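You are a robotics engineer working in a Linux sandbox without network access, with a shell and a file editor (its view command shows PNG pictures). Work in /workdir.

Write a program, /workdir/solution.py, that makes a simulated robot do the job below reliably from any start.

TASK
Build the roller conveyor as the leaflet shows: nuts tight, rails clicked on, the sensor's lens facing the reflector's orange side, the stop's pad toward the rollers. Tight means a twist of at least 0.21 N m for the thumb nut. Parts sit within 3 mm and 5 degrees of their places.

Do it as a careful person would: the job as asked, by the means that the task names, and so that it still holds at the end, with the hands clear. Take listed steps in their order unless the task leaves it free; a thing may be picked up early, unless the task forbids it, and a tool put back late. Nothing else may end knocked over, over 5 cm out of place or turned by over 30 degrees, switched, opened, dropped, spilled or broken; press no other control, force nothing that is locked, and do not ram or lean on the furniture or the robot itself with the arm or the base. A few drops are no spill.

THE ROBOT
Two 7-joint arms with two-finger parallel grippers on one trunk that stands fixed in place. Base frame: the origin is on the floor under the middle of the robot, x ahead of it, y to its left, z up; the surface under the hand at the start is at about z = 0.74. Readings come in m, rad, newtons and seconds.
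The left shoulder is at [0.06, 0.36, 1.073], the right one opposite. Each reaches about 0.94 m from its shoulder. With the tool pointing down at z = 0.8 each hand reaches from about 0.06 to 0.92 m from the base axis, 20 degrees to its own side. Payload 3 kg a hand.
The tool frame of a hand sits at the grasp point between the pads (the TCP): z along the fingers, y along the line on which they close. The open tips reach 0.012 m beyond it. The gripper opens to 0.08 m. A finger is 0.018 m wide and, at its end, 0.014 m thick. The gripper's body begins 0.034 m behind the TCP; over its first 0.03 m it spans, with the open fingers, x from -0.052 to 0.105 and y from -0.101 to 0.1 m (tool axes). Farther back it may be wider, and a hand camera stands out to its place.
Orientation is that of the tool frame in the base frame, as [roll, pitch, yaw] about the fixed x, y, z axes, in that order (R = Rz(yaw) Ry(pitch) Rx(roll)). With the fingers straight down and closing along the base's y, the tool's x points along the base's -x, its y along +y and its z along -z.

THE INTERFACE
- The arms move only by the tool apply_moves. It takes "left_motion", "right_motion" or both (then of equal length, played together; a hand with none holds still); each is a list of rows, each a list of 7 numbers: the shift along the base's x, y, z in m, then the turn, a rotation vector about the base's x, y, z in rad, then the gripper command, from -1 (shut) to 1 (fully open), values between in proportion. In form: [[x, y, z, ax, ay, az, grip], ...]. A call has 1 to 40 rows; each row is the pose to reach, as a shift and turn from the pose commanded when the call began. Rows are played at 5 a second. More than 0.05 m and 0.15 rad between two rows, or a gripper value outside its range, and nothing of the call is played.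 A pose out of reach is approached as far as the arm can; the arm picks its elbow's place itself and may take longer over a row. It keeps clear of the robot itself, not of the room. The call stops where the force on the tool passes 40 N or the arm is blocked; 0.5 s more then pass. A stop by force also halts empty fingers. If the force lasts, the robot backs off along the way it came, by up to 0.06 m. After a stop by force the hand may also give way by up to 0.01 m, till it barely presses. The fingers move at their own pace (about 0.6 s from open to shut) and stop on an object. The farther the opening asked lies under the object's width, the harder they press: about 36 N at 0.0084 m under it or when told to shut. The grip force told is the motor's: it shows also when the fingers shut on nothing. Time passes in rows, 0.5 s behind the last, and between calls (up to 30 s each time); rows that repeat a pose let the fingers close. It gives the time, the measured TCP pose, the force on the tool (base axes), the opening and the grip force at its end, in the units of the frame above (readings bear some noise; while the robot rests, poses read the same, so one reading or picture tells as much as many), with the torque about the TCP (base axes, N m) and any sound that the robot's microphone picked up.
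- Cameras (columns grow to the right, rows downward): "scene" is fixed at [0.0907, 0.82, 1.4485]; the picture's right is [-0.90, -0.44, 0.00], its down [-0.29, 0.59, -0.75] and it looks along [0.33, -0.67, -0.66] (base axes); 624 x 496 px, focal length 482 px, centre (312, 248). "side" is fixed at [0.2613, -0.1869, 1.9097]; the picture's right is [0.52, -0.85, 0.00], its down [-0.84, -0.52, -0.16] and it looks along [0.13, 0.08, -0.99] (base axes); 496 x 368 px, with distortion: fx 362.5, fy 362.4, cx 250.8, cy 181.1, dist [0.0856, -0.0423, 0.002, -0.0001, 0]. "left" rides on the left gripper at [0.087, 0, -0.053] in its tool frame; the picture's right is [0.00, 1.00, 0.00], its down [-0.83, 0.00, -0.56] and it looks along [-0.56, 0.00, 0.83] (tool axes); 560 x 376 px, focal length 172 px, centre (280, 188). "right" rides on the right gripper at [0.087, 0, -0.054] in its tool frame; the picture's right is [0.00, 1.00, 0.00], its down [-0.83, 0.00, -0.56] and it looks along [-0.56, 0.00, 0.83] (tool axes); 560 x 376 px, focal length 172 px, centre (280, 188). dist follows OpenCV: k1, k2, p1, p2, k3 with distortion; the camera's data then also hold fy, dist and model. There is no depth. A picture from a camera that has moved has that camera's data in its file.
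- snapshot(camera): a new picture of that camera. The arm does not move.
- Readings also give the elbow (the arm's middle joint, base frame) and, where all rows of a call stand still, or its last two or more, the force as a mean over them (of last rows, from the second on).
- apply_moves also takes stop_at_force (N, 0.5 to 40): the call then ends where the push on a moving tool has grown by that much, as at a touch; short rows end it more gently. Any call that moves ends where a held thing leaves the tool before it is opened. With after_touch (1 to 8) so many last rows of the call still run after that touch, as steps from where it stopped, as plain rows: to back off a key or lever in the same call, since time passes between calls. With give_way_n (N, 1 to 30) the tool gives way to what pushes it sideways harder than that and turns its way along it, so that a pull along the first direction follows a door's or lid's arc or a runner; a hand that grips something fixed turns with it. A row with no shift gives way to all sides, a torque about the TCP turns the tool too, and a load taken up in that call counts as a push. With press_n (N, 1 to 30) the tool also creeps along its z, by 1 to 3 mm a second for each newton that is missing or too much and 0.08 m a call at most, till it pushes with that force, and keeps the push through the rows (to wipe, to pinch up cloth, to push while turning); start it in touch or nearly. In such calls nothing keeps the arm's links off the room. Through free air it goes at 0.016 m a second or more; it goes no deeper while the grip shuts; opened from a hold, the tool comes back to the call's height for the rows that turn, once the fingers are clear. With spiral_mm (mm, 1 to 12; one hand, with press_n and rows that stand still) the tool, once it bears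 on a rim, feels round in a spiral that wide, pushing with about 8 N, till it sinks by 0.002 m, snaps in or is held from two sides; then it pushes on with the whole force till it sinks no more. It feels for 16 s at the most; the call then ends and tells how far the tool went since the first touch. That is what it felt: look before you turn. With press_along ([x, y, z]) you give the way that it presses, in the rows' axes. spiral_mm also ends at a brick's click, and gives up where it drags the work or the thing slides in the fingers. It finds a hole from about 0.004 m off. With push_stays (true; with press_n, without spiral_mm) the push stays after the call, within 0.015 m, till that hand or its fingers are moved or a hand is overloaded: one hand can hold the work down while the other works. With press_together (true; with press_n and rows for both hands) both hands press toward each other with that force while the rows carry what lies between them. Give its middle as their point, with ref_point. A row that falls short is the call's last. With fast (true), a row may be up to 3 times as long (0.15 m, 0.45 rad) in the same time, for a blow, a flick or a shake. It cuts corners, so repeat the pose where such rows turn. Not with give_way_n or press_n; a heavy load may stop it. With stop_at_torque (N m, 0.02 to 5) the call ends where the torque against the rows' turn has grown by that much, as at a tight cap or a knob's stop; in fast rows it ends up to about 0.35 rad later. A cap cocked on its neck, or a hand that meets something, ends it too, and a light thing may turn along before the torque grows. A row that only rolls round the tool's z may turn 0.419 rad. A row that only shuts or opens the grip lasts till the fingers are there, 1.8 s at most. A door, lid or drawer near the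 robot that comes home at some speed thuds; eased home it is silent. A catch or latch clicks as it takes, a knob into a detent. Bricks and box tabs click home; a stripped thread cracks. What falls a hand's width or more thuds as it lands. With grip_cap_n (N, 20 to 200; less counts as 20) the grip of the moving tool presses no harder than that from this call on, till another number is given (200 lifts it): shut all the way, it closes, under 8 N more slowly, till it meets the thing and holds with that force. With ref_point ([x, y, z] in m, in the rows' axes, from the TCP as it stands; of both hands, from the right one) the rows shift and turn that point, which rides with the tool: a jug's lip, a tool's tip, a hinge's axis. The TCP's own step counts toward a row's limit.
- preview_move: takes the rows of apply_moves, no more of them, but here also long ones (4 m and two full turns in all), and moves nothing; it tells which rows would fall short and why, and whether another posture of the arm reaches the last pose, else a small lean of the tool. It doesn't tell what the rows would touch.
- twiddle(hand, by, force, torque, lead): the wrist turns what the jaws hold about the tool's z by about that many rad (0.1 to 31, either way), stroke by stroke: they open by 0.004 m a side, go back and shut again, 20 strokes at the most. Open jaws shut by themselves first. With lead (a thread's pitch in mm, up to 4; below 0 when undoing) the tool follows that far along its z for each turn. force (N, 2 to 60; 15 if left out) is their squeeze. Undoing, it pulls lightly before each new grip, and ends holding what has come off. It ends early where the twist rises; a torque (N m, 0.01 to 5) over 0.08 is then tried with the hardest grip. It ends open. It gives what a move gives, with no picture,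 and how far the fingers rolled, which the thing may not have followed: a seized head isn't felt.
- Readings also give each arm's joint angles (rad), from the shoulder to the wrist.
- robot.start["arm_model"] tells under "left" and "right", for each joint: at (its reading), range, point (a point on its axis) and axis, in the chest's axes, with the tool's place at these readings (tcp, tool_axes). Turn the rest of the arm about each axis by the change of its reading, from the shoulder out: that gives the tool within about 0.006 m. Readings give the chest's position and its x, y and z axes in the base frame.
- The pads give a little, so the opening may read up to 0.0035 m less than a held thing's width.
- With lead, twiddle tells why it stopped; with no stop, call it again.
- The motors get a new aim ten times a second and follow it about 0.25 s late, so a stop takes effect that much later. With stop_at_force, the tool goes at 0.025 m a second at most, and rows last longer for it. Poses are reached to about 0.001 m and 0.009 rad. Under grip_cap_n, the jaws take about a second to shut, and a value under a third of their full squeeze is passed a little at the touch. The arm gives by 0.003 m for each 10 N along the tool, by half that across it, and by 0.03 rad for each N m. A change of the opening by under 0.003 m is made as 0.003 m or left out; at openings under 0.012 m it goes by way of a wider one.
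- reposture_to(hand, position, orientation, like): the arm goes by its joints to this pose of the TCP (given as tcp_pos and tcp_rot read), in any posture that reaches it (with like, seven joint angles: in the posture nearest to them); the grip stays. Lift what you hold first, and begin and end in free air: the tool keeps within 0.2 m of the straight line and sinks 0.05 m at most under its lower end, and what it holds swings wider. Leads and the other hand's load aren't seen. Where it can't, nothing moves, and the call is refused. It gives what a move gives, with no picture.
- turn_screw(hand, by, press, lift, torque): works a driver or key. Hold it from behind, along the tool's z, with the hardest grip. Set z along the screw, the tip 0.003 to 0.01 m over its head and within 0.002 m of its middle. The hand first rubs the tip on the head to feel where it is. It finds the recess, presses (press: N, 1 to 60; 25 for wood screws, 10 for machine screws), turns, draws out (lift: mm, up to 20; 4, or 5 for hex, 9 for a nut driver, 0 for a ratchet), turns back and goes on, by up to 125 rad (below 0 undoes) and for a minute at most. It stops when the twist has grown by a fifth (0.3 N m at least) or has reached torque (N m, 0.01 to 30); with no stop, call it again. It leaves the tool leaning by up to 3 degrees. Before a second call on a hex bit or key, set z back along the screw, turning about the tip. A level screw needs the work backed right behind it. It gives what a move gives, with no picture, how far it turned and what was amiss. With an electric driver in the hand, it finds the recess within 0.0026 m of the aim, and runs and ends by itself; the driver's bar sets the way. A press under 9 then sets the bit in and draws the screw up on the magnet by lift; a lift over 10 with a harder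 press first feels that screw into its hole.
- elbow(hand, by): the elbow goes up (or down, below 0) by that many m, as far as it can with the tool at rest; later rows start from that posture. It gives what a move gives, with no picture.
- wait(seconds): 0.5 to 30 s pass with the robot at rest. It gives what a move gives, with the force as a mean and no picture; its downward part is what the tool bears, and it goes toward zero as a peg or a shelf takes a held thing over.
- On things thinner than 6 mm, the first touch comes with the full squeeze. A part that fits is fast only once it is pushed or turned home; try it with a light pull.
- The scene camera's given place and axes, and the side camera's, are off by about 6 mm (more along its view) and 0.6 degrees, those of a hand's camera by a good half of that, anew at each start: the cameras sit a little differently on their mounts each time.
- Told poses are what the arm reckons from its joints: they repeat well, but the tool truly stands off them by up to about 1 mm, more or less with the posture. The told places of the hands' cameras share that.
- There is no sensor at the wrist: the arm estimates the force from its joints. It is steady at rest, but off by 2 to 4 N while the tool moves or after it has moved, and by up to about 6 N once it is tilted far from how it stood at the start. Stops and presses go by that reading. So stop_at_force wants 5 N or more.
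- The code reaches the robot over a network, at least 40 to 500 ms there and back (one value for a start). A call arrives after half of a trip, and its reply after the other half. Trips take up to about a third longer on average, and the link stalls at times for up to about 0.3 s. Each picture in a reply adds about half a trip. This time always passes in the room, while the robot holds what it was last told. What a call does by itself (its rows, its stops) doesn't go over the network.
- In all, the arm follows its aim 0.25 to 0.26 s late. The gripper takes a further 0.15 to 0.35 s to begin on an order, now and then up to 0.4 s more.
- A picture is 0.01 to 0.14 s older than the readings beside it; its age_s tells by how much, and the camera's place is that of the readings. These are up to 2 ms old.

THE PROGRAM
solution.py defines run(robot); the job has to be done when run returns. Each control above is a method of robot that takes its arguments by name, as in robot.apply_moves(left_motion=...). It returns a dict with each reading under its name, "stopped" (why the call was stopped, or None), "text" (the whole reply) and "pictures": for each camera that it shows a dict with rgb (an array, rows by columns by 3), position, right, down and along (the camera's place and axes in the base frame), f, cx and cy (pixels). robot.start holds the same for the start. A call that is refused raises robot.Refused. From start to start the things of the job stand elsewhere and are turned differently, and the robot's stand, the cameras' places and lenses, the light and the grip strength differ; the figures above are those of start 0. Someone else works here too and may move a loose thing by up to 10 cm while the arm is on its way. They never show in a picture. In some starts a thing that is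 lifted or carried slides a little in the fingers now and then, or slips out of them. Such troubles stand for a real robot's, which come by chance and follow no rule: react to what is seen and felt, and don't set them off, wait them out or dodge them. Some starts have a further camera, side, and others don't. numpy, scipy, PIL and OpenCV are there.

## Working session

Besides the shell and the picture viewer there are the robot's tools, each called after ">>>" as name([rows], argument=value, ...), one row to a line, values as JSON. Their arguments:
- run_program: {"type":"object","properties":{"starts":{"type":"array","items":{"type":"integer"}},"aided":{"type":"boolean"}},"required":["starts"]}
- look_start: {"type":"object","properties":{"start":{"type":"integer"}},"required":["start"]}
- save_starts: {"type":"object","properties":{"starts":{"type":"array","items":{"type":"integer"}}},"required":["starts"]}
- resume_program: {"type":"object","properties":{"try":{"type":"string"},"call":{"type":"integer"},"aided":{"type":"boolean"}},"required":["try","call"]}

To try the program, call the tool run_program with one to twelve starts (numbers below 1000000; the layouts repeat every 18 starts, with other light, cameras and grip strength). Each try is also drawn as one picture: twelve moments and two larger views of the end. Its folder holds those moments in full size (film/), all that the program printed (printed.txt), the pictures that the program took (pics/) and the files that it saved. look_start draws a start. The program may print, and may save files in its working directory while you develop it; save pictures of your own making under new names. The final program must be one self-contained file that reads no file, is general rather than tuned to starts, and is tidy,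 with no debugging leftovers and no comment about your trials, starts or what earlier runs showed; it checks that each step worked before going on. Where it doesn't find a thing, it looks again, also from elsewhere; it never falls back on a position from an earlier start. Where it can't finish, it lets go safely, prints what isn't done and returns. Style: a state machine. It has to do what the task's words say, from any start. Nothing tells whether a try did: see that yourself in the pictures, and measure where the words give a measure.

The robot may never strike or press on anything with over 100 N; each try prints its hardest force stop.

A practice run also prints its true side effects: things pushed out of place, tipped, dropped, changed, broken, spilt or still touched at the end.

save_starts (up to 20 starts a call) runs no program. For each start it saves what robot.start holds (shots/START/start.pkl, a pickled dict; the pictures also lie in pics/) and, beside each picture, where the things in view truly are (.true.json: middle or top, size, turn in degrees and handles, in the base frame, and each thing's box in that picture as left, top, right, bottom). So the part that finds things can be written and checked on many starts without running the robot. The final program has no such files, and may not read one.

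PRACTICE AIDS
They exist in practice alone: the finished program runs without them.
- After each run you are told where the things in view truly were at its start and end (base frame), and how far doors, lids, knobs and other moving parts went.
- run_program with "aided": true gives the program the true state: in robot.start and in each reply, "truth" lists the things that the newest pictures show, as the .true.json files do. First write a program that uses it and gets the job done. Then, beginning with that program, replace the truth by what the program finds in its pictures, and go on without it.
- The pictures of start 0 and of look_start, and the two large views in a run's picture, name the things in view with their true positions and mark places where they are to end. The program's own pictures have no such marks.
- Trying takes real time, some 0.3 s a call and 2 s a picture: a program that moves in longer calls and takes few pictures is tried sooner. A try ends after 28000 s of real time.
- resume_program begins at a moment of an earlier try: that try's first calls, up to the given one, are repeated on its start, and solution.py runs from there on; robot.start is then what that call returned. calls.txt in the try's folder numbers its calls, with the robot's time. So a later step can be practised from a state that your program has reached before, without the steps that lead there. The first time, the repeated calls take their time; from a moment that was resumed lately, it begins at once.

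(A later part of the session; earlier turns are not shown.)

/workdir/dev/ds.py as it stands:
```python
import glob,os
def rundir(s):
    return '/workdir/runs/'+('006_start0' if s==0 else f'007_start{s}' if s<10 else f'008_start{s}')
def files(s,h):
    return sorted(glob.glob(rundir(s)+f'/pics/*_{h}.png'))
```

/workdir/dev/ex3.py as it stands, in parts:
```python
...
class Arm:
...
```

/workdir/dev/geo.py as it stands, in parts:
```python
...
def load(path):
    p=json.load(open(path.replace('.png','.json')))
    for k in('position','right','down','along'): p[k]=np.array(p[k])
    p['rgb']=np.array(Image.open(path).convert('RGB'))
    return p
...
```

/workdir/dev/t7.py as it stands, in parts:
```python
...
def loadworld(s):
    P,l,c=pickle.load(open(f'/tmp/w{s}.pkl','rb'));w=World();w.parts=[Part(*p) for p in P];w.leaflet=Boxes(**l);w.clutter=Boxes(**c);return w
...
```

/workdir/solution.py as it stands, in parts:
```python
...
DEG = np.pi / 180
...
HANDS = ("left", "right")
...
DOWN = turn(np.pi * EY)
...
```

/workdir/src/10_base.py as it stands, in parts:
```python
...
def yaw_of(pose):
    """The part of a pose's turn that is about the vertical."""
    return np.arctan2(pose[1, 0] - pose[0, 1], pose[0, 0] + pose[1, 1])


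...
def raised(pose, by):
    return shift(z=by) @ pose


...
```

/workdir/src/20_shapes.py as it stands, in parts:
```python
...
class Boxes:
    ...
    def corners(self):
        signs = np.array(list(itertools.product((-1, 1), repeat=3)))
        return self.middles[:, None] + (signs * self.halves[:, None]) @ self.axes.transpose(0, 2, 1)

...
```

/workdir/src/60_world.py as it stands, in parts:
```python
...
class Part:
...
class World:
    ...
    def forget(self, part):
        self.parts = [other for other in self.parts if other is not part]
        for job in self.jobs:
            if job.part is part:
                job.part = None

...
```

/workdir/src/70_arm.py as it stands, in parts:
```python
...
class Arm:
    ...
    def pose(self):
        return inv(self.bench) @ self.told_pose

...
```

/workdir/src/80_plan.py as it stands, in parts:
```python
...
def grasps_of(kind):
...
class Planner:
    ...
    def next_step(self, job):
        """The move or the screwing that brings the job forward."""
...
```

```bash
cd /workdir && cat src/55_find.py; cat dev/lib.py dev/t5.py dev/t7.py dev/all.sh
```

```text
# ---------------------------------------------------------------- where things may be

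class Overhead:
    """Several views laid over each other on one level; near and steep views count most."""

    def __init__(self, views, area, z, step, steepness=8):
        self.grid, self.step = np.float32(level_grid(*area, z, step)), step
        self.views, self.pixels, self.weights = views, [], []
        for view in views:
            distance = norm(self.grid - np.float32(view.eye))
            self.pixels.append(np.float32(view.project(self.grid)))
            shown = (sample(view.open, self.pixels[-1]) > 0.9) & (view.eye[2] > z + 15)
            self.weights.append(np.float32(shown * ((view.eye[2] - z) / distance) ** steepness * (250 / distance) ** 2))
        self.cover = sum(self.weights)

    def mean(self, layers):
        return sum(weight * layer for weight, layer in zip(self.weights, layers)) / (self.cover + 0.002)

    def colour(self, *names):
        return self.mean(sample(sum(view.colours[name] for name in names), pixels)
                         for view, pixels in zip(self.views, self.pixels))

    def greys(self):
        return (sample(view.grey, pixels) / view.white.mean() for view, pixels in zip(self.views, self.pixels))

    def streaks(self):
        """As complex numbers: how streaked each place is, and twice the streaks' direction."""
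        slopes = (cv2.Sobel(grey, -1, 0, 1) + 1j * cv2.Sobel(grey, -1, 1, 0) for grey in self.greys())
        return self.mean(-slope ** 2 / (abs(slope) ** 2 + (0.35 * self.step) ** 2) for slope in slopes)

    def dots(self):
        disc = cv2.getStructuringElement(cv2.MORPH_ELLIPSE, (5, 5))
        return self.mean(ramp(cv2.morphologyEx(grey, cv2.MORPH_BLACKHAT, disc), 0.05, 0.3) for grey in self.greys())

    def outside(self, boxes, within=0.0):
        """1 where none of the boxes comes within that height of this level, else 0."""
        mask = np.ones(self.grid.shape[:2], np.float32)
        standing = abs(boxes.middles[:, 2] - self.grid[0, 0, 2]) < boxes.spans()[:, 2] + within
        for corners in (boxes[standing].corners() - self.grid[0, 0]) / self.step:
            cv2.fillConvexPoly(mask, cv2.convexHull(np.int32(corners[:, 1::-1].round())), 0)
        return mask

    def peaks(self, layer_at, pattern, reach, yaws, least, apart):
        """Where and at which yaw a pattern (a function of complex places) suits a layer: (strength, pose) for each."""
        steps = np.arange(-(reach // self.step), reach // self.step + 1) * self.step
        best, turned = np.zeros((2, *self.grid.shape[:2]), np.float32)
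        for yaw in yaws:
            kernel = np.float32(pattern((steps[:, None] + 1j * steps) * np.exp(-1j * yaw)))
            strength = cv2.filter2D(np.float32(layer_at(yaw)), -1, kernel / kernel[kernel > 0].sum(),
                                    borderType=cv2.BORDER_CONSTANT)
            turned[strength > best] = yaw
            best = np.maximum(best, strength)
        tops = np.nonzero((best == ndimage.maximum_filter(best, int(apart / self.step))) & (best > least))
        return [(best[at], flat(*self.grid[at], turned[at])) for at in zip(*tops)]

    def bars(self, layer_at, length, width, turns, least):
        def pattern(places):
            beyond = np.maximum(abs(places.real) - length / 2, abs(places.imag) - width / 2)
            return 1.4 * ramp(beyond, 1, -1) - 0.4 * ramp(beyond, 8, 6)
        return self.peaks(layer_at, pattern, length / 2 + 10, np.arange(turns) * np.pi / turns, least, 18)


def flange_pattern(places):
    from_hole = np.hypot(wrap(places.real, PITCH), wrap(places.imag + PITCH / 2, PITCH))
    return (np.exp(-from_hole ** 2 / 10) - 0.17) * (abs(places.real) < 11.5 * PITCH) * (abs(places.imag) < 2 * PITCH)


def strongest(found, count):
    return [pose for _, pose in sorted(found, key=lambda pair: -pair[0])[:count]]


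def frame_guesses(views, area, taken):
    level = Overhead(views, area, TABLE + FLANGE, 2.0)
    dots = level.dots() * level.outside(taken)
    found = level.peaks(lambda yaw: dots, flange_pattern, 150, np.arange(0, 180, 1.5) * DEG, 0.1, 12)
    return [pose @ turn(yaw * EZ) @ shift(0, 28.85, -FLANGE) for pose in strongest(found, 24) for yaw in (0, np.pi)]


def bar_guesses(kind, views, area, taken, heights):
    found = []
    for z in heights:
        level = Overhead(views, area, z, 1.5 if kind == "steel roller" else 2.5)
        free = level.outside(taken)
        if kind == "steel roller":
            streaks = level.streaks() * free * (1 - 0.7 * level.colour("table", "blue"))
            found += level.bars(lambda yaw: (streaks * np.exp(-2j * yaw)).real, 76, 17, 24, 0.12)
        else:
            layer = level.colour(SOLIDS[kind][0].colour) * free
            length, width, turns = {"rail": (299, 14, 120), "nut": (24, 24, 1), "rubber roller": (76, 20, 24)}[kind]
            found += level.bars(lambda yaw: layer, length, width, turns, 0.3)
    return strongest(found, len(heights) * (24 if kind == "steel roller" else 5))


def post_guesses(kind, views, area, taken):
    """Poses that put the post's head where its colour shows in all views at once."""
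    head = SOLIDS[kind][0]
    front_colours = {solid.colour for solid in SOLIDS[kind][2:]}
    grids, layers = [], []
    for z in np.arange(TABLE + 9, 70, 10):
        level = Overhead(views, area, z, 3.0, steepness=0)
        own, front = level.colour(head.colour.replace("white", "plain")), level.colour(*front_colours)
        agreed = np.minimum(own + front, np.minimum(3 * own, 1)) ** 4 * (1 + ramp(front, 0, 0.25) * (kind == "reflector"))
        agreed *= level.outside(taken.grown(6)) * ramp(level.cover - np.max(level.weights, 0), 0.2, 1)
        layers.append(cv2.blur(agreed, (4, 4)) - cv2.blur(agreed, (17, 17)) if kind == "reflector"
                      else cv2.GaussianBlur(agreed, (0, 0), 5))
        grids.append(level.grid)
    layers, grids = ndimage.gaussian_filter(np.array(layers), 0.7), np.array(grids)
    tops = (layers == ndimage.maximum_filter(layers, (5, 11, 11))) & (layers > max(0.1, 0.6 * layers.max()))
    return [flat(*place, yaw) @ attitude @ shift(*-head.boxes.middles[0])
            for place in strongest(list(zip(layers[tops], grids[tops])), 6)
            for attitude in ATTITUDES[kind] for yaw in np.arange(12) * np.pi / 6]


def guesses(kind, views, area, taken, heights):
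    if kind == "frame":
        return frame_guesses(views, area, taken)
    if kind in POSTS:
        return post_guesses(kind, views, area, taken)
    return bar_guesses(kind, views, area, taken, heights)


def covered(views, taken, narrowest):
    """The patches of the table top that something other than the taken boxes covers, as points."""
    level = Overhead(views, TABLE_TOP, TABLE, 3.0)
    mask = np.uint8((level.colour("table") < 0.3) & (level.cover > 0.003)) * np.uint8(level.outside(taken, 100))
    for how, size in ((cv2.MORPH_OPEN, narrowest), (cv2.MORPH_CLOSE, 30)):
        mask = cv2.morphologyEx(mask, how, np.ones((size // 3 | 1,) * 2, np.uint8))
    count, labels = cv2.connectedComponents(mask)
    patches = [level.grid[labels == label] for label in range(1, count)]
    return sorted((patch for patch in patches if len(patch) > 350), key=len, reverse=True)


def find_leaflet(views):
    """The leaning leaflet as an obstacle: the largest covered patch beyond the plate; or None."""
    patches = covered(views, Block((-400, 135), 700, 50).boxes, 45)
    if not patches or np.ptp(patches[0][:, 1]) < 300:
        return None
    x, y = patches[0][:, :2].T
    columns = np.unique(y[abs(y - np.median(y)) < 130])
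    slope, offset = theilslopes([x[y == column].min() for column in columns], columns)[:2]
    foot = y[x - offset - slope * y < 25]
    middle = (foot.min() + foot.max()) / 2
    pose = flat(offset + slope * middle, middle, TABLE, -np.arctan(slope)) @ turn(LEAFLET_LEAN * EY)
    return Block((-2, 120), np.ptp(foot) / 2 + 6, (0, 310)).boxes.moved(pose)


def find_clutter(views, taken):
    """Boxes round whatever else lies on the table."""
    outlines_found = [cv2.minAreaRect(patch[:, :2].copy()) for patch in covered(views, taken, 6)]
    return Boxes.join(Block(size[0] / 2, size[1] / 2, (0, CLUTTER_HEIGHT)).boxes.moved(flat(*middle, TABLE, angle * DEG))
                      for middle, size, angle in outlines_found)
import os;os.environ["OPENBLAS_NUM_THREADS"]="1"
import glob,os,sys,json,pickle,time
from PIL import Image
for _f in sorted(glob.glob('/workdir/src/*.py')):
    exec(compile(open(_f).read(),_f,'exec'),globals())
from ds import *
from truths import truth
np.set_printoptions(precision=2,suppress=True,linewidth=200)
PLATES=[(500,-30),(600,-30),(600,20),(700,70),(650,-30),(650,70),(550,120),(500,120),(600,170),(600,120),(550,170),(700,-30),(600,70),(500,20),(650,-30),(650,120),(550,120),(500,70)]
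def loadpic(path):
    p=json.load(open(path.replace('.png','.json')));p['rgb']=np.array(Image.open(path).convert('RGB'));return p
def nominal(s,h):
    d=pickle.load(open(f'/workdir/shots/{s}/start.pkl','rb'))
    T=shift(*np.multiply(d[h+'_tcp_pos'],1000));T[:3,:3]=Rotation.from_euler('xyz',d[h+'_tcp_rot']).as_matrix()
    return inv(T)@told_camera(d['pictures'][h])
def mkview(f,s,bench=None,mount=None,opening=80):
    h='left' if 'left' in f else 'right';p=loadpic(f)
    if bench is None: bench,mount=pickle.load(open('/workdir/dev/cal.pkl','rb'))[s,h]
    v=View(p,told_camera(p)@inv(nominal(s,h)),opening,bench,mount);v.file=f;v.hand=h
    return v
def save(rows,out='a.png',scale=1):
    rows=[[np.uint8(np.clip(i if i.ndim==3 else np.dstack([i]*3),0,255)) for i in r] for r in rows]
    W=max(sum(i.shape[1]+4 for i in r) for r in rows);H=sum(max(i.shape[0] for i in r)+4 for r in rows)
    M=np.zeros((H,W,3),np.uint8);y=0
    for r in rows:
        x=0
        for i in r: M[y:y+i.shape[0],x:x+i.shape[1]]=i;x+=i.shape[1]+4
        y+=max(i.shape[0] for i in r)+4
    if scale!=1: M=cv2.resize(M,None,fx=scale,fy=scale,interpolation=cv2.INTER_AREA if scale<1 else cv2.INTER_CUBIC)
    Image.fromarray(M).save('/workdir/v/'+out)
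def chunks(l,n): return [l[i:i+n] for i in range(0,len(l),n)]
def runview(run,n,s=0,opening=80):
    return mkview(glob.glob(f'/workdir/runs/{run}_start{s}/pics/{n:03d}_*.png')[0],s,opening=opening)
def overlay(v,items,zoom=3,crop=None,margin=15,size=None):
    pts=[Outline(so,po,v,NONE).pixels for so,po in items]
    if crop is None:
        a=pts[0] if len(pts[0]) else np.array([[0,0],[560,376]]);crop=(*np.maximum(a.min(0)-margin,0).astype(int),*np.minimum(a.max(0)+margin,(560,376)).astype(int))
    l,t,r,b=crop
    if size: zoom=size/max(r-l,b-t)
    im=cv2.resize(v.rgb[t:b,l:r],None,fx=zoom,fy=zoom,interpolation=cv2.INTER_CUBIC)
    for k,a in enumerate(pts):
        for u in ((a-(l,t)+.5)*zoom-.5): cv2.circle(im,tuple(int(round(x)) for x in u),1,[(0,255,0),(255,0,255),(0,255,255),(255,255,0)][k%4],-1)
    return im
def plane(v,o,a,b,ar,br,res=.3,tick=10,gain=1):
    o,a,b=map(np.array,(o,a,b))
    A,B=np.meshgrid(np.arange(*ar,res),np.arange(*br,res))
    im=cv2.remap(v.rgb,v.project(o+A[...,None]*a+B[...,None]*b).astype(np.float32),None,cv2.INTER_CUBIC)
    im=np.uint8(255*(im/255.)**(1/gain))
    xs=range(int(np.ceil(ar[0]/tick))*tick,int(ar[1]),tick);ys=range(int(np.ceil(br[0]/tick))*tick,int(br[1]),tick)
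    for x in xs:
        u=int((x-ar[0])/res);cv2.putText(im,str(x),(u-10,9),0,.28,(0,255,255))
        for y in ys: cv2.circle(im,(u,int((y-br[0])/res)),1,(0,255,0),-1)
    for y in ys: cv2.putText(im,str(y),(0,int((y-br[0])/res)+3),0,.28,(0,255,255))
    return im
NAMES={'side frame':'frame','thumb nut':'nut','guide rail':'rail','light sensor':'sensor','end stop':'stop'}
def true_parts(s,things=None):
    out=[]
    for t in things or truth(s):
        k=NAMES.get(t['name'],t['name']);c=np.multiply(t['centre'],1000)-(*PLATES[s%18],752.7)
        if k in SOLIDS: out.append((k,c,t['yaw'],t['tilt']))
    return out
def allviews(s,skip=1): return [mkview(f,s) for h in HANDS for f in files(s,h)[skip:]]
NONE=Boxes.join([])
def survey(s): return [mkview(f,s) for h in HANDS for k,f in enumerate(files(s,h)) if k not in(0,5,6)]
AREA=TABLE_TOP
from lib import *
CENTRE={'frame':(0,-27.5,26),'sensor':(2.5,0,42),'reflector':(0,0,42),'stop':(3,0,35)}
def err(kind,q,T):
    c=apply(q,CENTRE.get(kind,(0,0,0)));return min([norm(c-k[1]) for k in T if k[0]==kind])
if __name__=='__main__':
  for s in map(int,sys.argv[1:]):
    V=survey(s);t=time.time();T=true_parts(s);w=World();w.leaflet=find_leaflet(V);out=[]
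    for kind in STOCK:
        out.append('|'+kind[:3]);extra=[]
        for m,q in w.candidates(kind,V,AREA,(-1,9)):
            p=Part(kind,q)
            if p.body.clearance(w.known())<-3: continue
            e=err(kind,q,T)
            if w.missing(kind): w.parts.append(p);out.append('%d'%(m*100)+('' if e<1.5 or kind=='rail' and e>25 else '(%.1f)'%e))
            else: out.append('/%d'%(m*100)+('*' if e<5 else ''));break
        if w.missing(kind): out.append('MISSING')
    w.clutter=find_clutter(V,w.known().grown(12))
    print(s,'%.0fs'%(time.time()-t),*out,'clutter',len(w.clutter.halves))
    pickle.dump(([(p.kind,p.pose) for p in w.parts],w.leaflet.__dict__,w.clutter.__dict__),open(f'/tmp/w{s}.pkl','wb'))
from lib import *
def loadworld(s):
    P,l,c=pickle.load(open(f'/tmp/w{s}.pkl','rb'));w=World();w.parts=[Part(*p) for p in P];w.leaflet=Boxes(**l);w.clutter=Boxes(**c);return w
if __name__=='__main__':
 E=[]
 for s in map(int,sys.argv[1:]):
    V=survey(s);w=loadworld(s);k='steel roller';w.parts=[p for p in w.parts if p.kind in('rail','frame','rubber roller','nut')];O=w.known()
    G=guesses(k,V,AREA,O,(-1,9))
    for kk,c,yaw,tilt in true_parts(s):
        if kk!=k: continue
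        T=flat(*c,(yaw+90)*DEG);W=nearest_views(V,c,5)
        q=fit(SOLIDS[k],T,W,O,(1,1,1,.01,1,1),(1,),T[:3,:3]);m0=merit_of(k,q,W,O)
        i=np.argmin([norm(g[:3,3]-c) for g in G]);r=G[i];GR=Boxes.join([O,TABLE_SLAB])
        for dd in (1,.6): m,r=max((examine(k,p,V,O,dd) for p in settled(k,r,GR)),key=lambda a:a[0])
        E.append((m,norm(r[:3,3]-c)))
        d=lambda r:np.r_[apply(inv(T),r[:3,3]),np.arcsin(r[2,0])/DEG,wrap(yaw_of(r)-yaw_of(T),np.pi)/DEG].round(0).astype(int)
        if norm(r[:3,3]-c)>2.5 or m<.25: print(s,c.round(),'true %.2f'%m0,'seed',i,d(G[i]),'-> %.2f'%m,d(r))
 print(np.percentile(E,(10,50,90),axis=0).T)
f=$1; shift
python3 $f 0 1 2 3 4 5 6 7 8 >/tmp/o1 2>&1 & python3 $f 9 10 11 12 13 14 15 16 17 >/tmp/o2 2>&1; wait; cat /tmp/o1 /tmp/o2
```

```bash
cd /workdir/dev && ls /tmp/w*.pkl | wc -l && cat > t9.py <<'EOF'
from t7 import *
class FakeRobot:
    class Refused(Exception): pass
    def preview_move(self,**k): return {'text':'every row is in reach'}
def mkarms(s):
    d=pickle.load(open(f'/workdir/shots/{s}/start.pkl','rb'));cal=pickle.load(open('/workdir/dev/cal.pkl','rb'))
    arms=[Arm(FakeRobot(),d,h) for h in HANDS]
    for a in arms: a.bench,a.mount=cal[s,a.hand];a.told_aim=a.bench@a.resting_pose
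    return arms
def tooltxt(t):
    return '%s yaw%d lean%d'%(t[:3,3].round().astype(int),yaw_of(t@DOWN)/DEG,np.arccos(min(1,-t[2,2]))/DEG)
if __name__=='__main__':
  V='-v' in sys.argv
  for s in map(int,[a for a in sys.argv[1:] if a!='-v']):
    w=loadworld(s);arms=mkarms(s);P=Planner(w,arms);out=[];t0=time.time()
    for it in range(45):
        job=next((j for j in w.jobs if not j.done),None)
        if not job: break
        if job.kind=='rail' and job.part: job.fast=True;continue
        t=time.time()
        try: st=P.next_step(job)
        except StepFailed as e:
            out.append('FAIL '+str(e));
            if job.part: job.fast=True
            else:
                p=next(p for p in w.loose if p.kind==job.kind);w.forget(p);w.add(Part(job.kind,job.seat))
            continue
        P.busy=st.arm
        if isinstance(st,Screwing):
            job.fast=True;out.append('%sS%.1f'%(st.arm.hand[0].upper(),st.cost))
            if V: print(job.name,'screw',st.arm.hand,tooltxt(st.tool),'%.1f'%st.cost)
        else:
            g=grasps_of(st.part.kind)[st.grasp]
            if V: print(job.name,'|',st.part.kind,'fit' if st.job else 'ASIDE',st.arm.hand,tooltxt(st.part.pose@st.spin@g.tool),st.opening,'->',tooltxt(st.goal@g.tool),st.release,'cost %.1f'%st.cost,'%.1fs'%(time.time()-t))
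            out.append('%s%s%s%.1f'%(st.arm.hand[0].upper(),'' if st.job else '*ASIDE*',st.part.kind[:3],st.cost))
            w.forget(st.part);w.add(Part(st.part.kind,st.job.seat if st.job else st.goal))
            st.arm.told_aim=st.arm.bench@raised(st.goal@g.tool,40)
    print(s,'%.0fs'%(time.time()-t0),*out)
EOF
timeout 500 python3 t9.py -v 2 0
```

```text
18
far frame | steel roller ASIDE left [32 22 17] yaw-57 lean0 34 -> [-165  170    4] yaw-90 lean0 32 cost 1.2 1.2s
far frame | steel roller ASIDE left [-60 -85  27] yaw-169 lean0 80 -> [-225  140   15] yaw180 lean0 80 cost 2.6 2.3s
far frame | frame fit left [-16 230  31] yaw-8 lean0 18 -> [45  0 44] yaw-90 lean0 16 cost 0.2 1.0s
near frame | frame fit left [ -9 424  32] yaw-17 lean0 18 -> [-45   0  44] yaw-90 lean0 16 cost 0.1 1.0s
far nut | nut fit left [-176   74    8] yaw-90 lean0 41 -> [89  0 30] yaw-30 lean0 39 cost 0.0 0.7s
far nut screw left [89  0 26] yaw0 lean0 0.0
near nut | nut fit left [-228  275    8] yaw0 lean8 41 -> [-87   0  30] yaw0 lean7 39 cost 0.2 0.3s
near nut screw left [-89   0  26] yaw0 lean0 0.0
rubber roller in slot 4 | rubber roller fit right [ 179 -174    4] yaw58 lean0 34 -> [  0 -18  55] yaw0 lean0 32 cost 0.6 0.7s
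rubber roller in slot 2 | rubber roller fit right [ -94 -186   19] yaw164 lean12 34 -> [  0 -88  58] yaw180 lean0 32 cost 1.0 0.4s
steel roller in slot 8 | steel roller fit right [-148 -284    9] yaw149 lean0 34 -> [  0 122  55] yaw180 lean0 32 cost 0.0 1.4s
steel roller in slot 7 | steel roller fit right [  20 -518    4] yaw98 lean1 34 -> [ 0 86 55] yaw180 lean12 32 cost 0.3 2.1s
steel roller in slot 6 | steel roller fit right [ 194 -269    5] yaw-52 lean1 34 -> [ 0 51 55] yaw0 lean12 32 cost 0.4 1.9s
steel roller in slot 5 | steel roller fit left [-225  140    7] yaw-90 lean0 34 -> [ 0 18 58] yaw0 lean0 24 cost 1.4 2.7s
steel roller in slot 3 | steel roller fit left [-165  170    7] yaw-90 lean0 34 -> [  0 -52  58] yaw180 lean0 24 cost 0.9 1.7s
steel roller in slot 1 | steel roller fit left [-217   47    4] yaw-178 lean1 34 -> [ -27 -124   55] yaw180 lean12 32 cost 1.3 0.9s
far rail | rail fit right [ -30 -392    4] yaw0 lean0 26 -> [45  0 62] yaw90 lean0 24 cost 0.8 0.1s
near rail | rail fit right [ -21 -432    4] yaw0 lean0 26 -> [-45   0  62] yaw90 lean0 24 cost 0.1 0.0s
reflector | reflector fit right [-225 -118   68] yaw9 lean15 48 -> [ 56 172  81] yaw180 lean14 46 cost 1.3 0.1s
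sensor | sensor fit right [-171 -106   75] yaw51 lean0 38 -> [-60 172  82] yaw180 lean0 36 cost 1.0 0.1s
stop | stop fit right [-225 -191   51] yaw-45 lean1 68 -> [   0 -172   64] yaw90 lean0 66 cost 0.3 0.0s
2 19s L*ASIDE*ste1.2 L*ASIDE*ste2.6 Lfra0.2 Lfra0.1 Lnut0.0 LS0.0 Lnut0.2 LS0.0 Rrub0.6 Rrub1.0 Rste0.0 Rste0.3 Rste0.4 Lste1.4 Lste0.9 Lste1.3 Rrai0.8 Rrai0.1 Rref1.3 Rsen1.0 Rsto0.3
far frame | sensor ASIDE left [-218  -46    9] yaw-154 lean54 38 -> [105 339  61] yaw-90 lean45 36 cost 8.5 10.5s
far frame | steel roller ASIDE right [ 22 -87  16] yaw122 lean0 34 -> [ 195 -280    4] yaw90 lean0 32 cost 1.3 6.2s
far frame | steel roller ASIDE left [-37  28  17] yaw-16 lean0 34 -> [ 75 470   4] yaw0 lean0 32 cost 1.4 5.8s
far frame | steel roller ASIDE right [ -75 -176   17] yaw88 lean2 34 -> [  30 -505    4] yaw0 lean0 32 cost 1.3 4.1s
far frame | frame fit left [-107  442   31] yaw-47 lean0 18 -> [45  0 44] yaw-90 lean0 16 cost 0.5 3.0s
near frame | frame fit left [-27 227  31] yaw174 lean0 18 -> [-45   0  44] yaw-90 lean0 16 cost 0.2 3.1s
far nut | nut fit left [-206  144    8] yaw-59 lean0 41 -> [89  0 30] yaw-30 lean0 39 cost 0.0 0.6s
far nut screw left [89  0 26] yaw0 lean0 0.0
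near nut | nut fit left [-188   81    8] yaw134 lean0 41 -> [-89   0  30] yaw150 lean0 39 cost 0.2 0.3s
near nut screw left [-89   0  26] yaw180 lean4 1.4
rubber roller in slot 4 | rubber roller fit right [-205 -187    4] yaw10 lean13 34 -> [-12 -18  55] yaw0 lean14 32 cost 2.2 0.8s
rubber roller in slot 2 | rubber roller fit right [  56 -217   15] yaw96 lean0 80 -> [  0 -88  66] yaw90 lean0 80 cost 3.8 0.6s
steel roller in slot 8 | steel roller fit right [ 195 -280    4] yaw90 lean0 34 -> [  0 122  55] yaw180 lean0 32 cost 0.1 0.9s
steel roller in slot 7 | steel roller fit right [ 274 -211    4] yaw121 lean1 34 -> [ 0 86 55] yaw180 lean12 32 cost 0.3 1.2s
steel roller in slot 6 | steel roller fit right [  30 -505    4] yaw0 lean0 34 -> [ 0 51 55] yaw0 lean12 32 cost 0.4 1.0s
steel roller in slot 5 | steel roller fit right [-126 -468    7] yaw-6 lean0 34 -> [ 0 18 58] yaw0 lean0 24 cost 0.9 1.5s
steel roller in slot 3 | steel roller fit right [ -75 -294   13] yaw12 lean0 29 -> [  0 -52  58] yaw0 lean0 24 cost 1.3 1.2s
steel roller in slot 1 | steel roller fit left [ 75 470   4] yaw0 lean0 34 -> [   0 -124   55] yaw0 lean12 32 cost 1.3 0.4s
far rail | rail fit right [   3 -425    4] yaw-5 lean0 26 -> [45  0 62] yaw89 lean0 24 cost 0.6 0.1s
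near rail | rail fit right [  -3 -369    8] yaw3 lean0 26 -> [-45   0  66] yaw90 lean0 24 cost 1.2 0.1s
reflector | reflector fit right [ 140 -155   69] yaw59 lean0 48 -> [ 60 172  82] yaw180 lean0 46 cost 0.5 0.1s
sensor | sensor fit left [105 332  69] yaw-90 lean0 38 -> [-60 172  82] yaw180 lean0 36 cost 1.1 0.1s
stop | stop ASIDE right [-165   42   13] yaw88 lean44 63 -> [-186   95    6] yaw0 lean45 66 cost 27.9 0.9s
stop | stop ASIDE right [-168   95    8] yaw0 lean29 68 -> [-205   95   50] yaw0 lean59 66 cost 7.5 1.2s
stop | stop fit right [-192   95   51] yaw180 lean0 68 -> [   0 -172   64] yaw90 lean0 66 cost 0.6 0.1s
0 44s L*ASIDE*sen8.5 R*ASIDE*ste1.3 L*ASIDE*ste1.4 R*ASIDE*ste1.3 Lfra0.5 Lfra0.2 Lnut0.0 LS0.0 Lnut0.2 LS1.4 Rrub2.2 Rrub3.8 Rste0.1 Rste0.3 Rste0.4 Rste0.9 Rste1.3 Lste1.3 Rrai0.6 Rrai1.2 Rref0.5 Lsen1.1 R*ASIDE*sto27.9 R*ASIDE*sto7.5 Rsto0.6
```

```bash
cd /workdir/dev && timeout 560 sh all.sh t9.py
```

```text
0 42s L*ASIDE*sen8.5 R*ASIDE*ste1.3 L*ASIDE*ste1.4 R*ASIDE*ste1.3 Lfra0.5 Lfra0.2 Lnut0.0 LS0.0 Lnut0.2 LS1.4 Rrub2.2 Rrub3.8 Rste0.1 Rste0.3 Rste0.4 Rste0.9 Rste1.3 Lste1.3 Rrai0.6 Rrai1.2 Rref0.5 Lsen1.1 R*ASIDE*sto27.9 R*ASIDE*sto7.5 Rsto0.6
1 15s R*ASIDE*rub2.4 L*ASIDE*rub1.3 L*ASIDE*ste0.1 R*ASIDE*ste1.1 R*ASIDE*ste3.2 R*ASIDE*ref1.1 Lfra0.7 Lfra0.1 Lnut0.0 LS0.0 Lnut0.0 L*ASIDE*sen0.5 LS0.1 Lrub0.1 Rrub0.7 Rste0.0 Rste0.3 Rste0.3 Lste1.4 Rste2.4 Rste2.0 Rrai0.1 Rrai0.1 Rref0.9 Lsen0.9 Rsto0.7
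2 18s L*ASIDE*ste1.2 L*ASIDE*ste2.6 Lfra0.2 Lfra0.1 Lnut0.0 LS0.0 Lnut0.2 LS0.0 Rrub0.6 Rrub1.0 Rste0.0 Rste0.3 Rste0.4 Lste1.4 Lste0.9 Lste1.3 Rrai0.8 Rrai0.1 Rref1.3 Rsen1.0 Rsto0.3
3 12s L*ASIDE*rub1.2 L*ASIDE*ste0.3 L*ASIDE*ste0.2 Lfra0.1 Lfra0.2 Lnut2.6 LS0.7 Lnut2.7 LS0.9 Lrub0.2 Rrub0.6 Lste0.6 Lste0.3 Lste0.5 Rste1.6 Rste0.9 Rste3.7 Rrai1.3 Rrai0.1 Lref1.0 Lsen0.6 Lsto0.9
4 15s R*ASIDE*rub1.2 R*ASIDE*ste0.2 L*ASIDE*ste2.6 L*ASIDE*ste0.8 Lfra0.1 Lfra0.4 Rnut0.6 RS0.0 Rnut1.4 RS0.0 Rrub0.1 Rrub0.2 Rste0.2 Lste0.8 Lste0.4 Rste2.0 Rste1.7 Rste4.0 Rrai0.1 Rrai0.1 Lref1.3 Lsen0.5 Rsto0.6
5 15s L*ASIDE*rub1.7 L*ASIDE*ste0.7 Lfra0.0 Lfra0.5 Lnut0.0 LS0.0 Lnut0.3 L*ASIDE*ref0.7 LS0.2 Lrub0.1 Rrub0.6 Rste0.6 Rste0.3 Rste0.4 Lste1.4 Rste2.1 Rste4.5 Rrai0.1 Rrai3.2 Lref1.1 Lsen0.5 Lsto0.3
6 22s R*ASIDE*rub1.2 L*ASIDE*ste1.8 R*ASIDE*ste2.2 Lfra0.6 Lfra0.1 Lnut0.1 LS0.1 Lnut0.2 LS0.0 Rrub0.6 Rrub2.0 Lste0.6 Lste0.4 Lste0.8 Rste1.4 Rste0.9 Rste2.4 Rrai0.1 Rrai0.1 Lref1.1 R*ASIDE*sen4.9 Lsen3.6 Rsto0.7
7 32s R*ASIDE*rub2.8 L*ASIDE*ste1.5 L*ASIDE*ste2.9 Lfra0.1 Lfra0.2 Rnut0.5 RS0.1 Lnut2.5 LS2.8 Lrub0.5 Rrub0.6 Lste0.5 Lste0.3 Rste1.1 Rste3.9 Rste4.6 Lste5.1 Rrai0.7 Rrai0.3 Lref1.2 Lsen1.4 Lsto0.2
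8 22s R*ASIDE*ste3.2 Lfra0.5 Lfra0.3 Lnut0.0 LS0.0 Lnut0.0 LS0.0 Rrub0.6 Rrub3.7 Lste1.4 Rste2.0 Rste0.8 Rste2.6 Lste3.7 Lste6.8 Rrai1.0 Rrai0.9 Lref1.0 Lsen0.8 Lsto0.1
9 20s L*ASIDE*ste1.4 Lfra0.1 Lfra0.3 Lnut0.1 LS0.1 Lnut0.5 L*ASIDE*sen0.6 LS0.0 Lrub3.9 Rrub4.3 Lste0.6 Lste1.0 Rste0.9 Rste4.1 Lste4.7 Lste5.3 Rrai0.6 Rrai0.1 Lref1.0 Lsen0.6 Lsto0.9
10 20s R*ASIDE*rub1.4 L*ASIDE*ste1.3 L*ASIDE*ste0.7 Lfra2.0 Lfra0.1 Lnut0.0 LS0.0 Lnut0.2 L*ASIDE*sto1.2 LS0.0 Rrub0.7 Rrub0.0 Lste0.5 Lste0.3 Lste0.3 Lste1.6 Lste3.3 Rste4.2 Rrai0.2 Rrai0.5 Lref1.1 Lsen0.5 Lsto0.7
11 13s L*ASIDE*rub2.5 R*ASIDE*rub1.1 R*ASIDE*ste0.4 Lfra0.9 Lfra0.2 Rnut0.8 RS2.5 Rnut1.2 RS0.2 Rrub0.2 Lrub0.8 Rste0.8 Rste0.4 Rste1.1 Rste1.8 Rste4.0 Rste5.0 Rrai0.1 Rrai0.1 Lref1.3 Lsen0.4 Rsto0.9
12 18s R*ASIDE*ste1.5 R*ASIDE*ste0.5 R*ASIDE*ste0.4 Lfra1.0 Lfra0.1 Lnut0.0 LS0.0 Lnut0.3 L*ASIDE*ref0.7 LS0.2 Rrub0.5 Rrub0.2 Rste0.3 Rste0.4 Rste0.6 Rste0.9 Lste2.7 Lste4.0 Rrai1.2 Rrai1.1 Lref1.1 Lsen0.6 Lsto0.7
13 16s L*ASIDE*ste1.8 R*ASIDE*ste2.5 Lfra0.6 Lfra0.2 Lnut0.0 LS0.0 Lnut0.1 L*ASIDE*sto0.6 LS0.1 Rrub1.8 Rrub4.0 Rste0.3 Rste0.4 Rste0.5 Rste1.3 Lste1.3 Rste4.5 Rrai0.1 Rrai0.1 R*ASIDE*ref3.5 Rref0.8 Lsen4.2 Lsto0.4
14 15s L*ASIDE*sto2.2 L*ASIDE*ste0.3 R*ASIDE*ste1.1 L*ASIDE*ste1.2 Lfra0.2 Lfra0.1 Lnut0.2 RS0.5 Rnut0.1 RS0.0 Rrub0.0 R*ASIDE*rai1.7 Rrub0.4 Rste0.1 Rste0.3 Lste0.8 Lste0.9 Rste3.1 Rste3.8 Rrai0.8 Rrai3.2 Rref1.2 Rsen0.4 Lsto1.4
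15 14s L*ASIDE*ste1.1 R*ASIDE*ste2.8 Lfra0.5 Lfra0.1 Lnut0.3 L*ASIDE*ref1.0 LS0.0 Lnut0.0 LS0.0 Rrub0.5 Rrub0.2 Lste0.6 Lste0.5 Rste0.9 Rste0.9 Rste3.7 Rste4.0 Rrai0.5 Rrai0.1 Lref1.1 Lsen0.6 Lsto0.7
16 31s L*ASIDE*rub2.5 L*ASIDE*ste1.4 R*ASIDE*ste2.1 L*ASIDE*ste2.2 Lfra1.8 Lfra0.1 Lnut0.0 LS0.0 Lnut0.0 LS0.0 Lrub0.1 Lrub4.0 Lste0.1 Lste0.9 Rste1.0 Rste2.4 Rste2.7 Rste4.9 Rrai0.1 Rrai0.9 Lref1.0 Lsen0.6 Lsto0.5
17 21s R*ASIDE*ste1.9 R*ASIDE*ste1.9 R*ASIDE*ste1.2 Lfra0.6 Lfra0.1 Lnut0.1 LS0.0 Lnut0.0 LS0.0 Rrub1.0 Rrub2.6 Lste0.6 Rste1.1 Rste0.4 Rste0.9 Rste0.9 Rste5.4 Rrai0.1 Rrai0.1 Lref1.5 Lsen3.7 Rsto0.7
```

```bash
cd /workdir && cat dev/ex3.py dev/truths.py dev/ds.py; ls runs/ runs/012_start0 runs/007_start1; cat solution.py | tail -60
```

```text
import re
np.set_printoptions(precision=2,suppress=True,linewidth=200)
class Arm:
    def __init__(self, robot, readings, hand, bench):
        self.robot, self.readings, self.hand = robot, readings, hand
        self.side = 1 if hand == "left" else -1
        self.bench = shift(*bench)
        self.shoulder=np.array([60,360*self.side,1073.])-bench
        self.aim = self.pose
        self.opening = 80 if readings[hand+'_finger_force']<5 else 0
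    @property
    def pose(self):
        pose = shift(*1000*np.array(self.readings[self.hand+"_tcp_pos"]))
        pose[:3, :3] = Rotation.from_euler("xyz", self.readings[self.hand+"_tcp_rot"]).as_matrix()
        return inv(self.bench)@pose
    def coordinates(self, pose):
        upright = pose @ DOWN
        out = pose[:3, 3] - self.shoulder
        middle = np.arctan2(out[1], out[0]) - self.side * np.pi / 4
        yaw = middle + wrap(yaw_of(upright) - middle)
        return np.r_[pose[:3, 3], turn_of(upright @ turn(-yaw * EZ))[:2], yaw]
    def path(self, start, goal, step):
        a, b = self.coordinates(start), self.coordinates(goal)
        count = int(max(1, np.ceil(norm((b - a)[:3]) / step), np.ceil(norm((b - a)[3:]) / 0.125)))
        steps = [a + (b - a) * k / count for k in range(1, count + 1)]
        return [shift(*s[:3]) @ turn([s[3], s[4], 0]) @ turn(s[5] * EZ) @ DOWN for s in steps]
    def rows(self,part):
        return [[*map(float, gap_between(self.aim, pose)*(.001,.001,.001,1,1,1)), self.opening / 40 - 1] for pose in part]
    def take(self,r):
        self.readings.update(r)
        ex=[l for l in r['text'].split('\n') if not re.match(r'(clock|left_|right_|chest|left joints|right joints)',l)]
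        if ex: print('   TEXT',ex)
    def play(self, poses, **options):
        while poses:
            part, poses = poses[:20], poses[20:]
            r=self.robot.apply_moves(**{self.hand + "_motion": self.rows(part)}, **options)
            self.take(r)
            self.aim = part[-1]
            if r['stopped']:
                print('STOPPED',r['stopped']);self.aim=self.pose;break
        return r
    def go(self,goal,step=40,hold=0,**o):
        p=self.path(self.aim,goal,step)
        return self.play(p+p[-1:]*hold,**o)
    def grip(self,w,**o):
        self.opening=w;self.play([self.aim],**o)
    def snap(self):
        r=self.robot.snapshot(camera=self.hand);self.readings.update(r);return r
    def say(s,tag='',goal=None):
        L=s.readings;h=s.hand
        e=gap_between(s.aim if goal is None else goal,s.pose)*(1,1,1,1000,1000,1000)
        print(tag,'t=%.1f'%L['clock'],s.pose[:3,3],'err',e.round(1),'F',L[h+'_ft_force'],'T',L[h+'_wrist_torque'],'w',L[h+'_grip_width'],'g',L[h+'_finger_force'])
    def near(s,goal,a=30,b=12):
        s.go(raised(goal,a));s.say(' n0')
        s.go(raised(goal,b),8,hold=1);s.say(' n1')
        fix=gap_between(s.pose,s.aim)
        s.go(nudged(goal,fix),6,hold=1);s.say(' n2',goal)
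def view(a,c,yaw=0,tilt=0):
    a.go(tool_pose(c,yaw*DEG,tilt*DEG)@shift(-87,0,53.5),hold=1);return a.snap()
def pick(a,g,w,top=130):
    a.opening=w;h=g.copy();h[2,3]=top;a.go(h);a.near(g);a.grip(0);a.say('grip',g);a.go(h,20);a.say('lift')
def over(a,g,top=130):
    h=g.copy();h[2,3]=top;a.go(h)
def arms(robot):
    R=dict(robot.start)
    return Arm(robot,R,'left',np.array([499.86,-28.86,752.36])),Arm(robot,R,'right',np.array([500.51,-30.43,753.46]))
def W(x,y,z): return np.array([x-500,y+30,z-752.7])
def park(a): over(a,a.aim,200);a.go(tool_pose(W(350,500*a.side,1050)))
import json,glob,sys
def truth(s):
    out=[]
    for f in sorted(glob.glob(f'/workdir/shots/{s}/pics/*.true.json')):
        for t in json.load(open(f))['things']:
            t=dict(t);t.pop('box',None)
            if t not in out: out.append(t)
    return sorted(out,key=lambda t:t['name'])
if __name__=='__main__':
    for s in sys.argv[1:]:
        print('==',s)
        for t in truth(s):
            ex={k:v for k,v in t.items() if k not in('name','centre','size','yaw','tilt','foot_top_z')}
            print(t['name'][:7],*t['centre'],int(t['yaw']),t['tilt'],ex if ex else '',end=' | ')
        print()
import glob,os
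def rundir(s):
    return '/workdir/runs/'+('006_start0' if s==0 else f'007_start{s}' if s<10 else f'008_start{s}')
def files(s,h):
    return sorted(glob.glob(rundir(s)+f'/pics/*_{h}.png'))
runs/:
002_start2
003_start0
004_start0
006_start0
007_start1
007_start2
007_start3
007_start4
007_start5
007_start6
007_start7
007_start8
007_start9
008_start10
008_start11
008_start12
008_start13
008_start14
008_start15
008_start16
008_start17
009_start0
010_start0
011_start0
012_start0
013_start0
014_start0

runs/007_start1:
calls.txt
film
film.png
pics
printed.txt
solution.py

runs/012_start0:
calls.txt
film
film.png
pics
printed.txt
solution.py
        steps = [a + (b - a) * k / count for k in range(1, count + 1)]
        return [shift(*s[:3]) @ turn([s[3], s[4], 0]) @ turn(s[5] * EZ) @ DOWN for s in steps]
    def rows(self,part):
        return [[*map(float, gap_between(self.aim, pose)*(.001,.001,.001,1,1,1)), self.opening / 40 - 1] for pose in part]
    def take(self,r):
        self.readings.update(r)
        ex=[l for l in r['text'].split('\n') if not re.match(r'(clock|left_|right_|chest|left joints|right joints)',l)]
        if ex: print('   TEXT',ex)
    def play(self, poses, **options):
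        while poses:
            part, poses = poses[:20], poses[20:]
            r=self.robot.apply_moves(**{self.hand + "_motion": self.rows(part)}, **options)
            self.take(r)
            self.aim = part[-1]
            if r['stopped']:
                print('STOPPED',r['stopped']);self.aim=self.pose;break
        return r
    def go(self,goal,step=40,hold=0,**o):
        p=self.path(self.aim,goal,step)
        return self.play(p+p[-1:]*hold,**o)
    def grip(self,w,**o):
        self.opening=w;self.play([self.aim],**o)
    def snap(self):
        r=self.robot.snapshot(camera=self.hand);self.readings.update(r);return r
    def say(s,tag='',goal=None):
        L=s.readings;h=s.hand
        e=gap_between(s.aim if goal is None else goal,s.pose)*(1,1,1,1000,1000,1000)
        print(tag,'t=%.1f'%L['clock'],s.pose[:3,3],'err',e.round(1),'F',L[h+'_ft_force'],'T',L[h+'_wrist_torque'],'w',L[h+'_grip_width'],'g',L[h+'_finger_force'])
    def near(s,goal,a=30,b=12):
        s.go(raised(goal,a));s.say(' n0')
        s.go(raised(goal,b),8,hold=1);s.say(' n1')
        fix=gap_between(s.pose,s.aim)
        s.go(nudged(goal,fix),6,hold=1);s.say(' n2',goal)
def view(a,c,yaw=0,tilt=0):
    a.go(tool_pose(c,yaw*DEG,tilt*DEG)@shift(-87,0,53.5),hold=1);return a.snap()
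def pick(a,g,w,top=130):
    a.opening=w;h=g.copy();h[2,3]=top;a.go(h);a.near(g);a.grip(0);a.say('grip',g);a.go(h,20);a.say('lift')
def over(a,g,top=130):
    h=g.copy();h[2,3]=top;a.go(h)
def arms(robot):
    R=dict(robot.start)
    return Arm(robot,R,'left',np.array([499.86,-28.86,752.36])),Arm(robot,R,'right',np.array([500.51,-30.43,753.46]))
def W(x,y,z): return np.array([x-500,y+30,z-752.7])
def park(a): over(a,a.aim,200);a.go(tool_pose(W(350,500*a.side,1050)))
def run(robot):
    l,r=arms(robot)
    for c,yaw,tilt in (((-100,0,130),0,-20),((-90,90,130),0,-20),((60,0,170),90,25)): view(l,c,yaw,tilt)
    park(l)
    r.go(tool_pose(W(497,-399,900)))
    pick(r,tool_pose(W(497,-399,757),3*DEG),24);r.snap()
    T=tool_pose((44,1,62),90*DEG);over(r,T);r.near(raised(T,12));r.snap()
    r.go(raised(r.aim,-16),2,stop_at_force=10);r.say('down',T);r.snap()
    for k in range(14):
        rr=r.go(raised(r.aim,-1.5));r.say('push',T)
        if 'heard' in rr: print(rr['heard'])
        if rr['right_ft_force'][2]>28: break
    p=r.pose
    for k in (0,2,4): r.go(raised(p,k));r.say('pull',T)
    r.go(p);r.grip(24);over(r,T);r.snap()
    for c,yaw,tilt in (((-100,0,130),0,-20),((-90,-90,130),0,-20)): view(r,c,yaw,tilt)
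```

```bash
cd /workdir/dev && python3 - <<'EOF'
from t9 import *
for s in range(18):
    w=loadworld(s);c=w.leaflet.corners()[0];a=mkarms(s)
    f=c[c[:,2]<0];f=f[np.argsort(-f[:,2])][:2]
    print(s,f[:,:2].round().ravel(),[x.pose[:3,3].round() for x in a])
print(json.load(open(glob.glob('/workdir/shots/0/pics/*scene*.true.json')[0])).__repr__()[:900])
EOF
```

```text
0 [ 243. -133.  174.  284.] [array([ 86., 158., 305.]), array([  67., -336.,  260.])]
1 [ 192. -241.  162.  193.] [array([ 19., 277., 240.]), array([ -68., -204.,  306.])]
2 [ 231. -162.  185.  265.] [array([-113.,  247.,  313.]), array([  -6., -250.,  278.])]
3 [ 238. -211.  238.  218.] [array([-207.,  253.,  286.]), array([-174., -177.,  339.])]
4 [ 214. -195.  169.  229.] [array([-243.,   81.,  342.]), array([-157., -318.,  325.])]
5 [ 184. -136.  184.  296.] [array([ -8., 202., 272.]), array([ -34., -287.,  245.])]
6 [ 235. -196.  235.  239.] [array([ -2., 189., 238.]), array([  83., -408.,  258.])]
7 [ 205. -274.  205.  158.] [array([-78., 250., 274.]), array([  82., -157.,  252.])]
8 [ 239. -208.  230.  224.] [array([-53., 173., 342.]), array([ -11., -340.,  255.])]
9 [ 183. -216.  217.  214.] [array([-66., 244., 275.]), array([ -31., -258.,  288.])]
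10 [ 205. -160.  187.  272.] [array([-46., 181., 322.]), array([  97., -196.,  272.])]
11 [ 211. -211.  218.  221.] [array([-15., 142., 337.]), array([-125., -313.,  339.])]
12 [ 208. -175.  220.  257.] [array([-40., 226., 260.]), array([ -27., -326.,  259.])]
13 [ 232. -211.  232.  218.] [array([ 90., 178., 271.]), array([  31., -362.,  248.])]
14 [ 216. -247.  237.  185.] [array([ 34., 139., 295.]), array([ -81., -335.,  310.])]
15 [ 217. -235.  217.  197.] [array([-192.,  135.,  335.]), array([ -59., -372.,  299.])]
16 [ 232. -187.  232.  245.] [array([  4., 187., 312.]), array([ -70., -196.,  289.])]
17 [ 232. -139.  238.  296.] [array([129., 198., 324.]), array([  66., -250.,  327.])]
{'time_s': 0.0, 'things': [{'name': 'side frame', 'centre': [0.475, 0.225, 0.766], 'size': [0.292, 0.059, 0.052], 'yaw': 175.0, 'tilt': 0, 'foot_top_z': [0.74, 0.792], 'box': [204, 231, 339, 320]}, {'name': 'side frame', 'centre': [0.413, 0.431, 0.766], 'size': [0.292, 0.059, 0.052], 'yaw': 132.0, 'tilt': 0, 'foot_top_z': [0.74, 0.792], 'box': [212, 286, 275, 454]}, {'name': 'steel roller', 'centre': [0.428, -0.189, 0.763], 'size': [0.02, 0.106, 0.02], 'yaw': -6.0, 'tilt': 4, 'foot_top_z': [0.752, 0.773], 'box': [354, 168, 375, 189]}, {'name': 'steel roller', 'centre': [0.425, -0.323, 0.756], 'size': [0.02, 0.106, 0.02], 'yaw': -77.0, 'tilt': 4, 'foot_top_z': [0.745, 0.766], 'box': [365, 151, 403, 162]}, {'name': 'steel roller', 'centre': [0.463, -0.002, 0.763], 'size': [0.02, 0.106, 0.02], 'yaw': 73.0, 'tilt': 4, 'foot_top_z': [0.752, 0.773], 'box': [305, 204, 340, 225]}, {'name': 'stee
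```

```bash
cd /workdir && tail -32 runs/007_start1/solution.py; sed -n '/^def run/,$p' runs/013_start0/solution.py; grep -h -i -E "twist|TEXT" runs/013_start0/printed.txt | cut -c1-420 | head -6; grep -n -i -B1 -A12 "stroke\|def nut" runs/012_start0/solution.py | head -50
```

```text
    return P[g],acc[g],ok&(dep<.42)
def rough(d):
    box=(.25,.95,-.45,.5);S=0
    for h in('left','right'):
        P,acc,ok=dots(d['pictures'][h],.7527,box)
        m=-.25*ok/12.7**2
        ij=np.round((P-(box[0],box[2]))*1000).astype(int);m[ij[:,0],ij[:,1]]+=1
        S=S+m
    B=cv2.boxFilter(S,-1,(394,229),normalize=False);B=2*B-cv2.boxFilter(S,-1,(424,289),normalize=False)
    i,j=np.unravel_index(B.argmax(),B.shape)
    return np.array([box[0]+i/1000,box[2]+j/1000,0])
def run(robot):
    R=dict(robot.start);A={h:Arm(robot,R,h) for h in HANDS}
    P=rough(robot.start)
    A['right'].go(tool_pose([.35,-.5,1.05]))
    for h,s,ys in(('left',1,(.1,.27,.44)),('right',-1,(-.16,-.33,-.5))):
        a=A[h]
        for c,y,t in [((-.02,.03*s,.98),0,20),((-.02,.08*s,.93),-90*s,0),((.03,.04*s,.93),-160*s,0),((-.08,-.03*s,.925),45*s,0),((-.05,.03+.08*s,.95),0,-15),((.06,-.03+.03*s,.89),0,-20)]:
            view(a,P+c,y,t)
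        for y in ys: view(a,P+(.05,y,.99),0,20 if P[0]<.62 else 0)
        for y in ys[::-1]: view(a,P+(-.16,y,.99),0,30)
        a.go(tool_pose([.35,.5*s,1.05]))
        print(h,R[h+'_joint angles'])
    robot.snapshot(camera='scene')
    if abs(P[0]-.5)<.02 and P[1]<0:
      rng=np.random.default_rng(0)
      for k in range(6):
        g=tool_pose([.5+.1*rng.normal(),-.1+.1*rng.normal(),.95],rng.uniform(0,2));a.go(g,hold=1)
        for i in range(4):
            e=gap_between(a.pose,g);print(k,(e*1000).round(1),end=' ')
            a.go(nudged(a.aim,e*(i>0)),hold=0)
        print()
def run(robot):
    l,r=arms(robot);t0=time.time()
    r.opening=24
    T=tool_pose((45,0,62),90*DEG);over(r,T,170);r.go(T,15);r.grip(0)
    for k in range(9):
        r.go(raised(r.aim,-1));r.say('push',T)
    r.go(raised(T,1));r.say('rel',T)
    r.go(raised(T,3));r.say('pull',T)
    r.go(T);r.grip(24);over(r,T,150);r.opening=80
    for c,yaw,tilt in (((0,-60,170),0,25),((-100,-60,150),0,-10),((-130,60,150),0,-10),((0,-200,150),90,0)): view(r,c,yaw,tilt)
    park(r);print('real',time.time()-t0)
    at=lambda z,a:tool_pose((-88.9,-1,z),a*DEG)
    l.opening=35;over(l,at(26,45),170);l.go(at(26,45),20);l.grip(0);l.say('g')
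    for a in (44,43,42,41,40,38,36,34,30,25,20,15,10,5,0,-10,-20,-30):
        l.go(at(26,a),hold=2);l.say('a%d'%a)
    l.grip(35);l.say('open');l.go(at(26,45))
    for tq in (.25,.3,.4,.5,.7,1.):
        rr=robot.twiddle(hand='left',by=1,lead=1,torque=tq,force=60);l.take(rr);l.aim=l.pose;l.say('tq%.2f'%tq,at(26,45));l.opening=35;l.go(at(26,45))
    print('real',time.time()-t0)
   TEXT ['heard: thud']
   TEXT ['fingers rolled: 0.035', 'strokes: 2', 'stopped: the twist at the wrist rose to the torque asked for']
   TEXT ['fingers rolled: 0.017', 'strokes: 2', 'stopped: the twist at the wrist rose to the torque asked for']
   TEXT ['fingers rolled: 0.035', 'strokes: 2', 'stopped: the twist at the wrist rose to the torque asked for']
   TEXT ['fingers rolled: 0.175', 'strokes: 2', 'stopped: the twist at the wrist rose to the torque asked for']
   TEXT ['fingers rolled: 0.995', 'strokes: 1']
```

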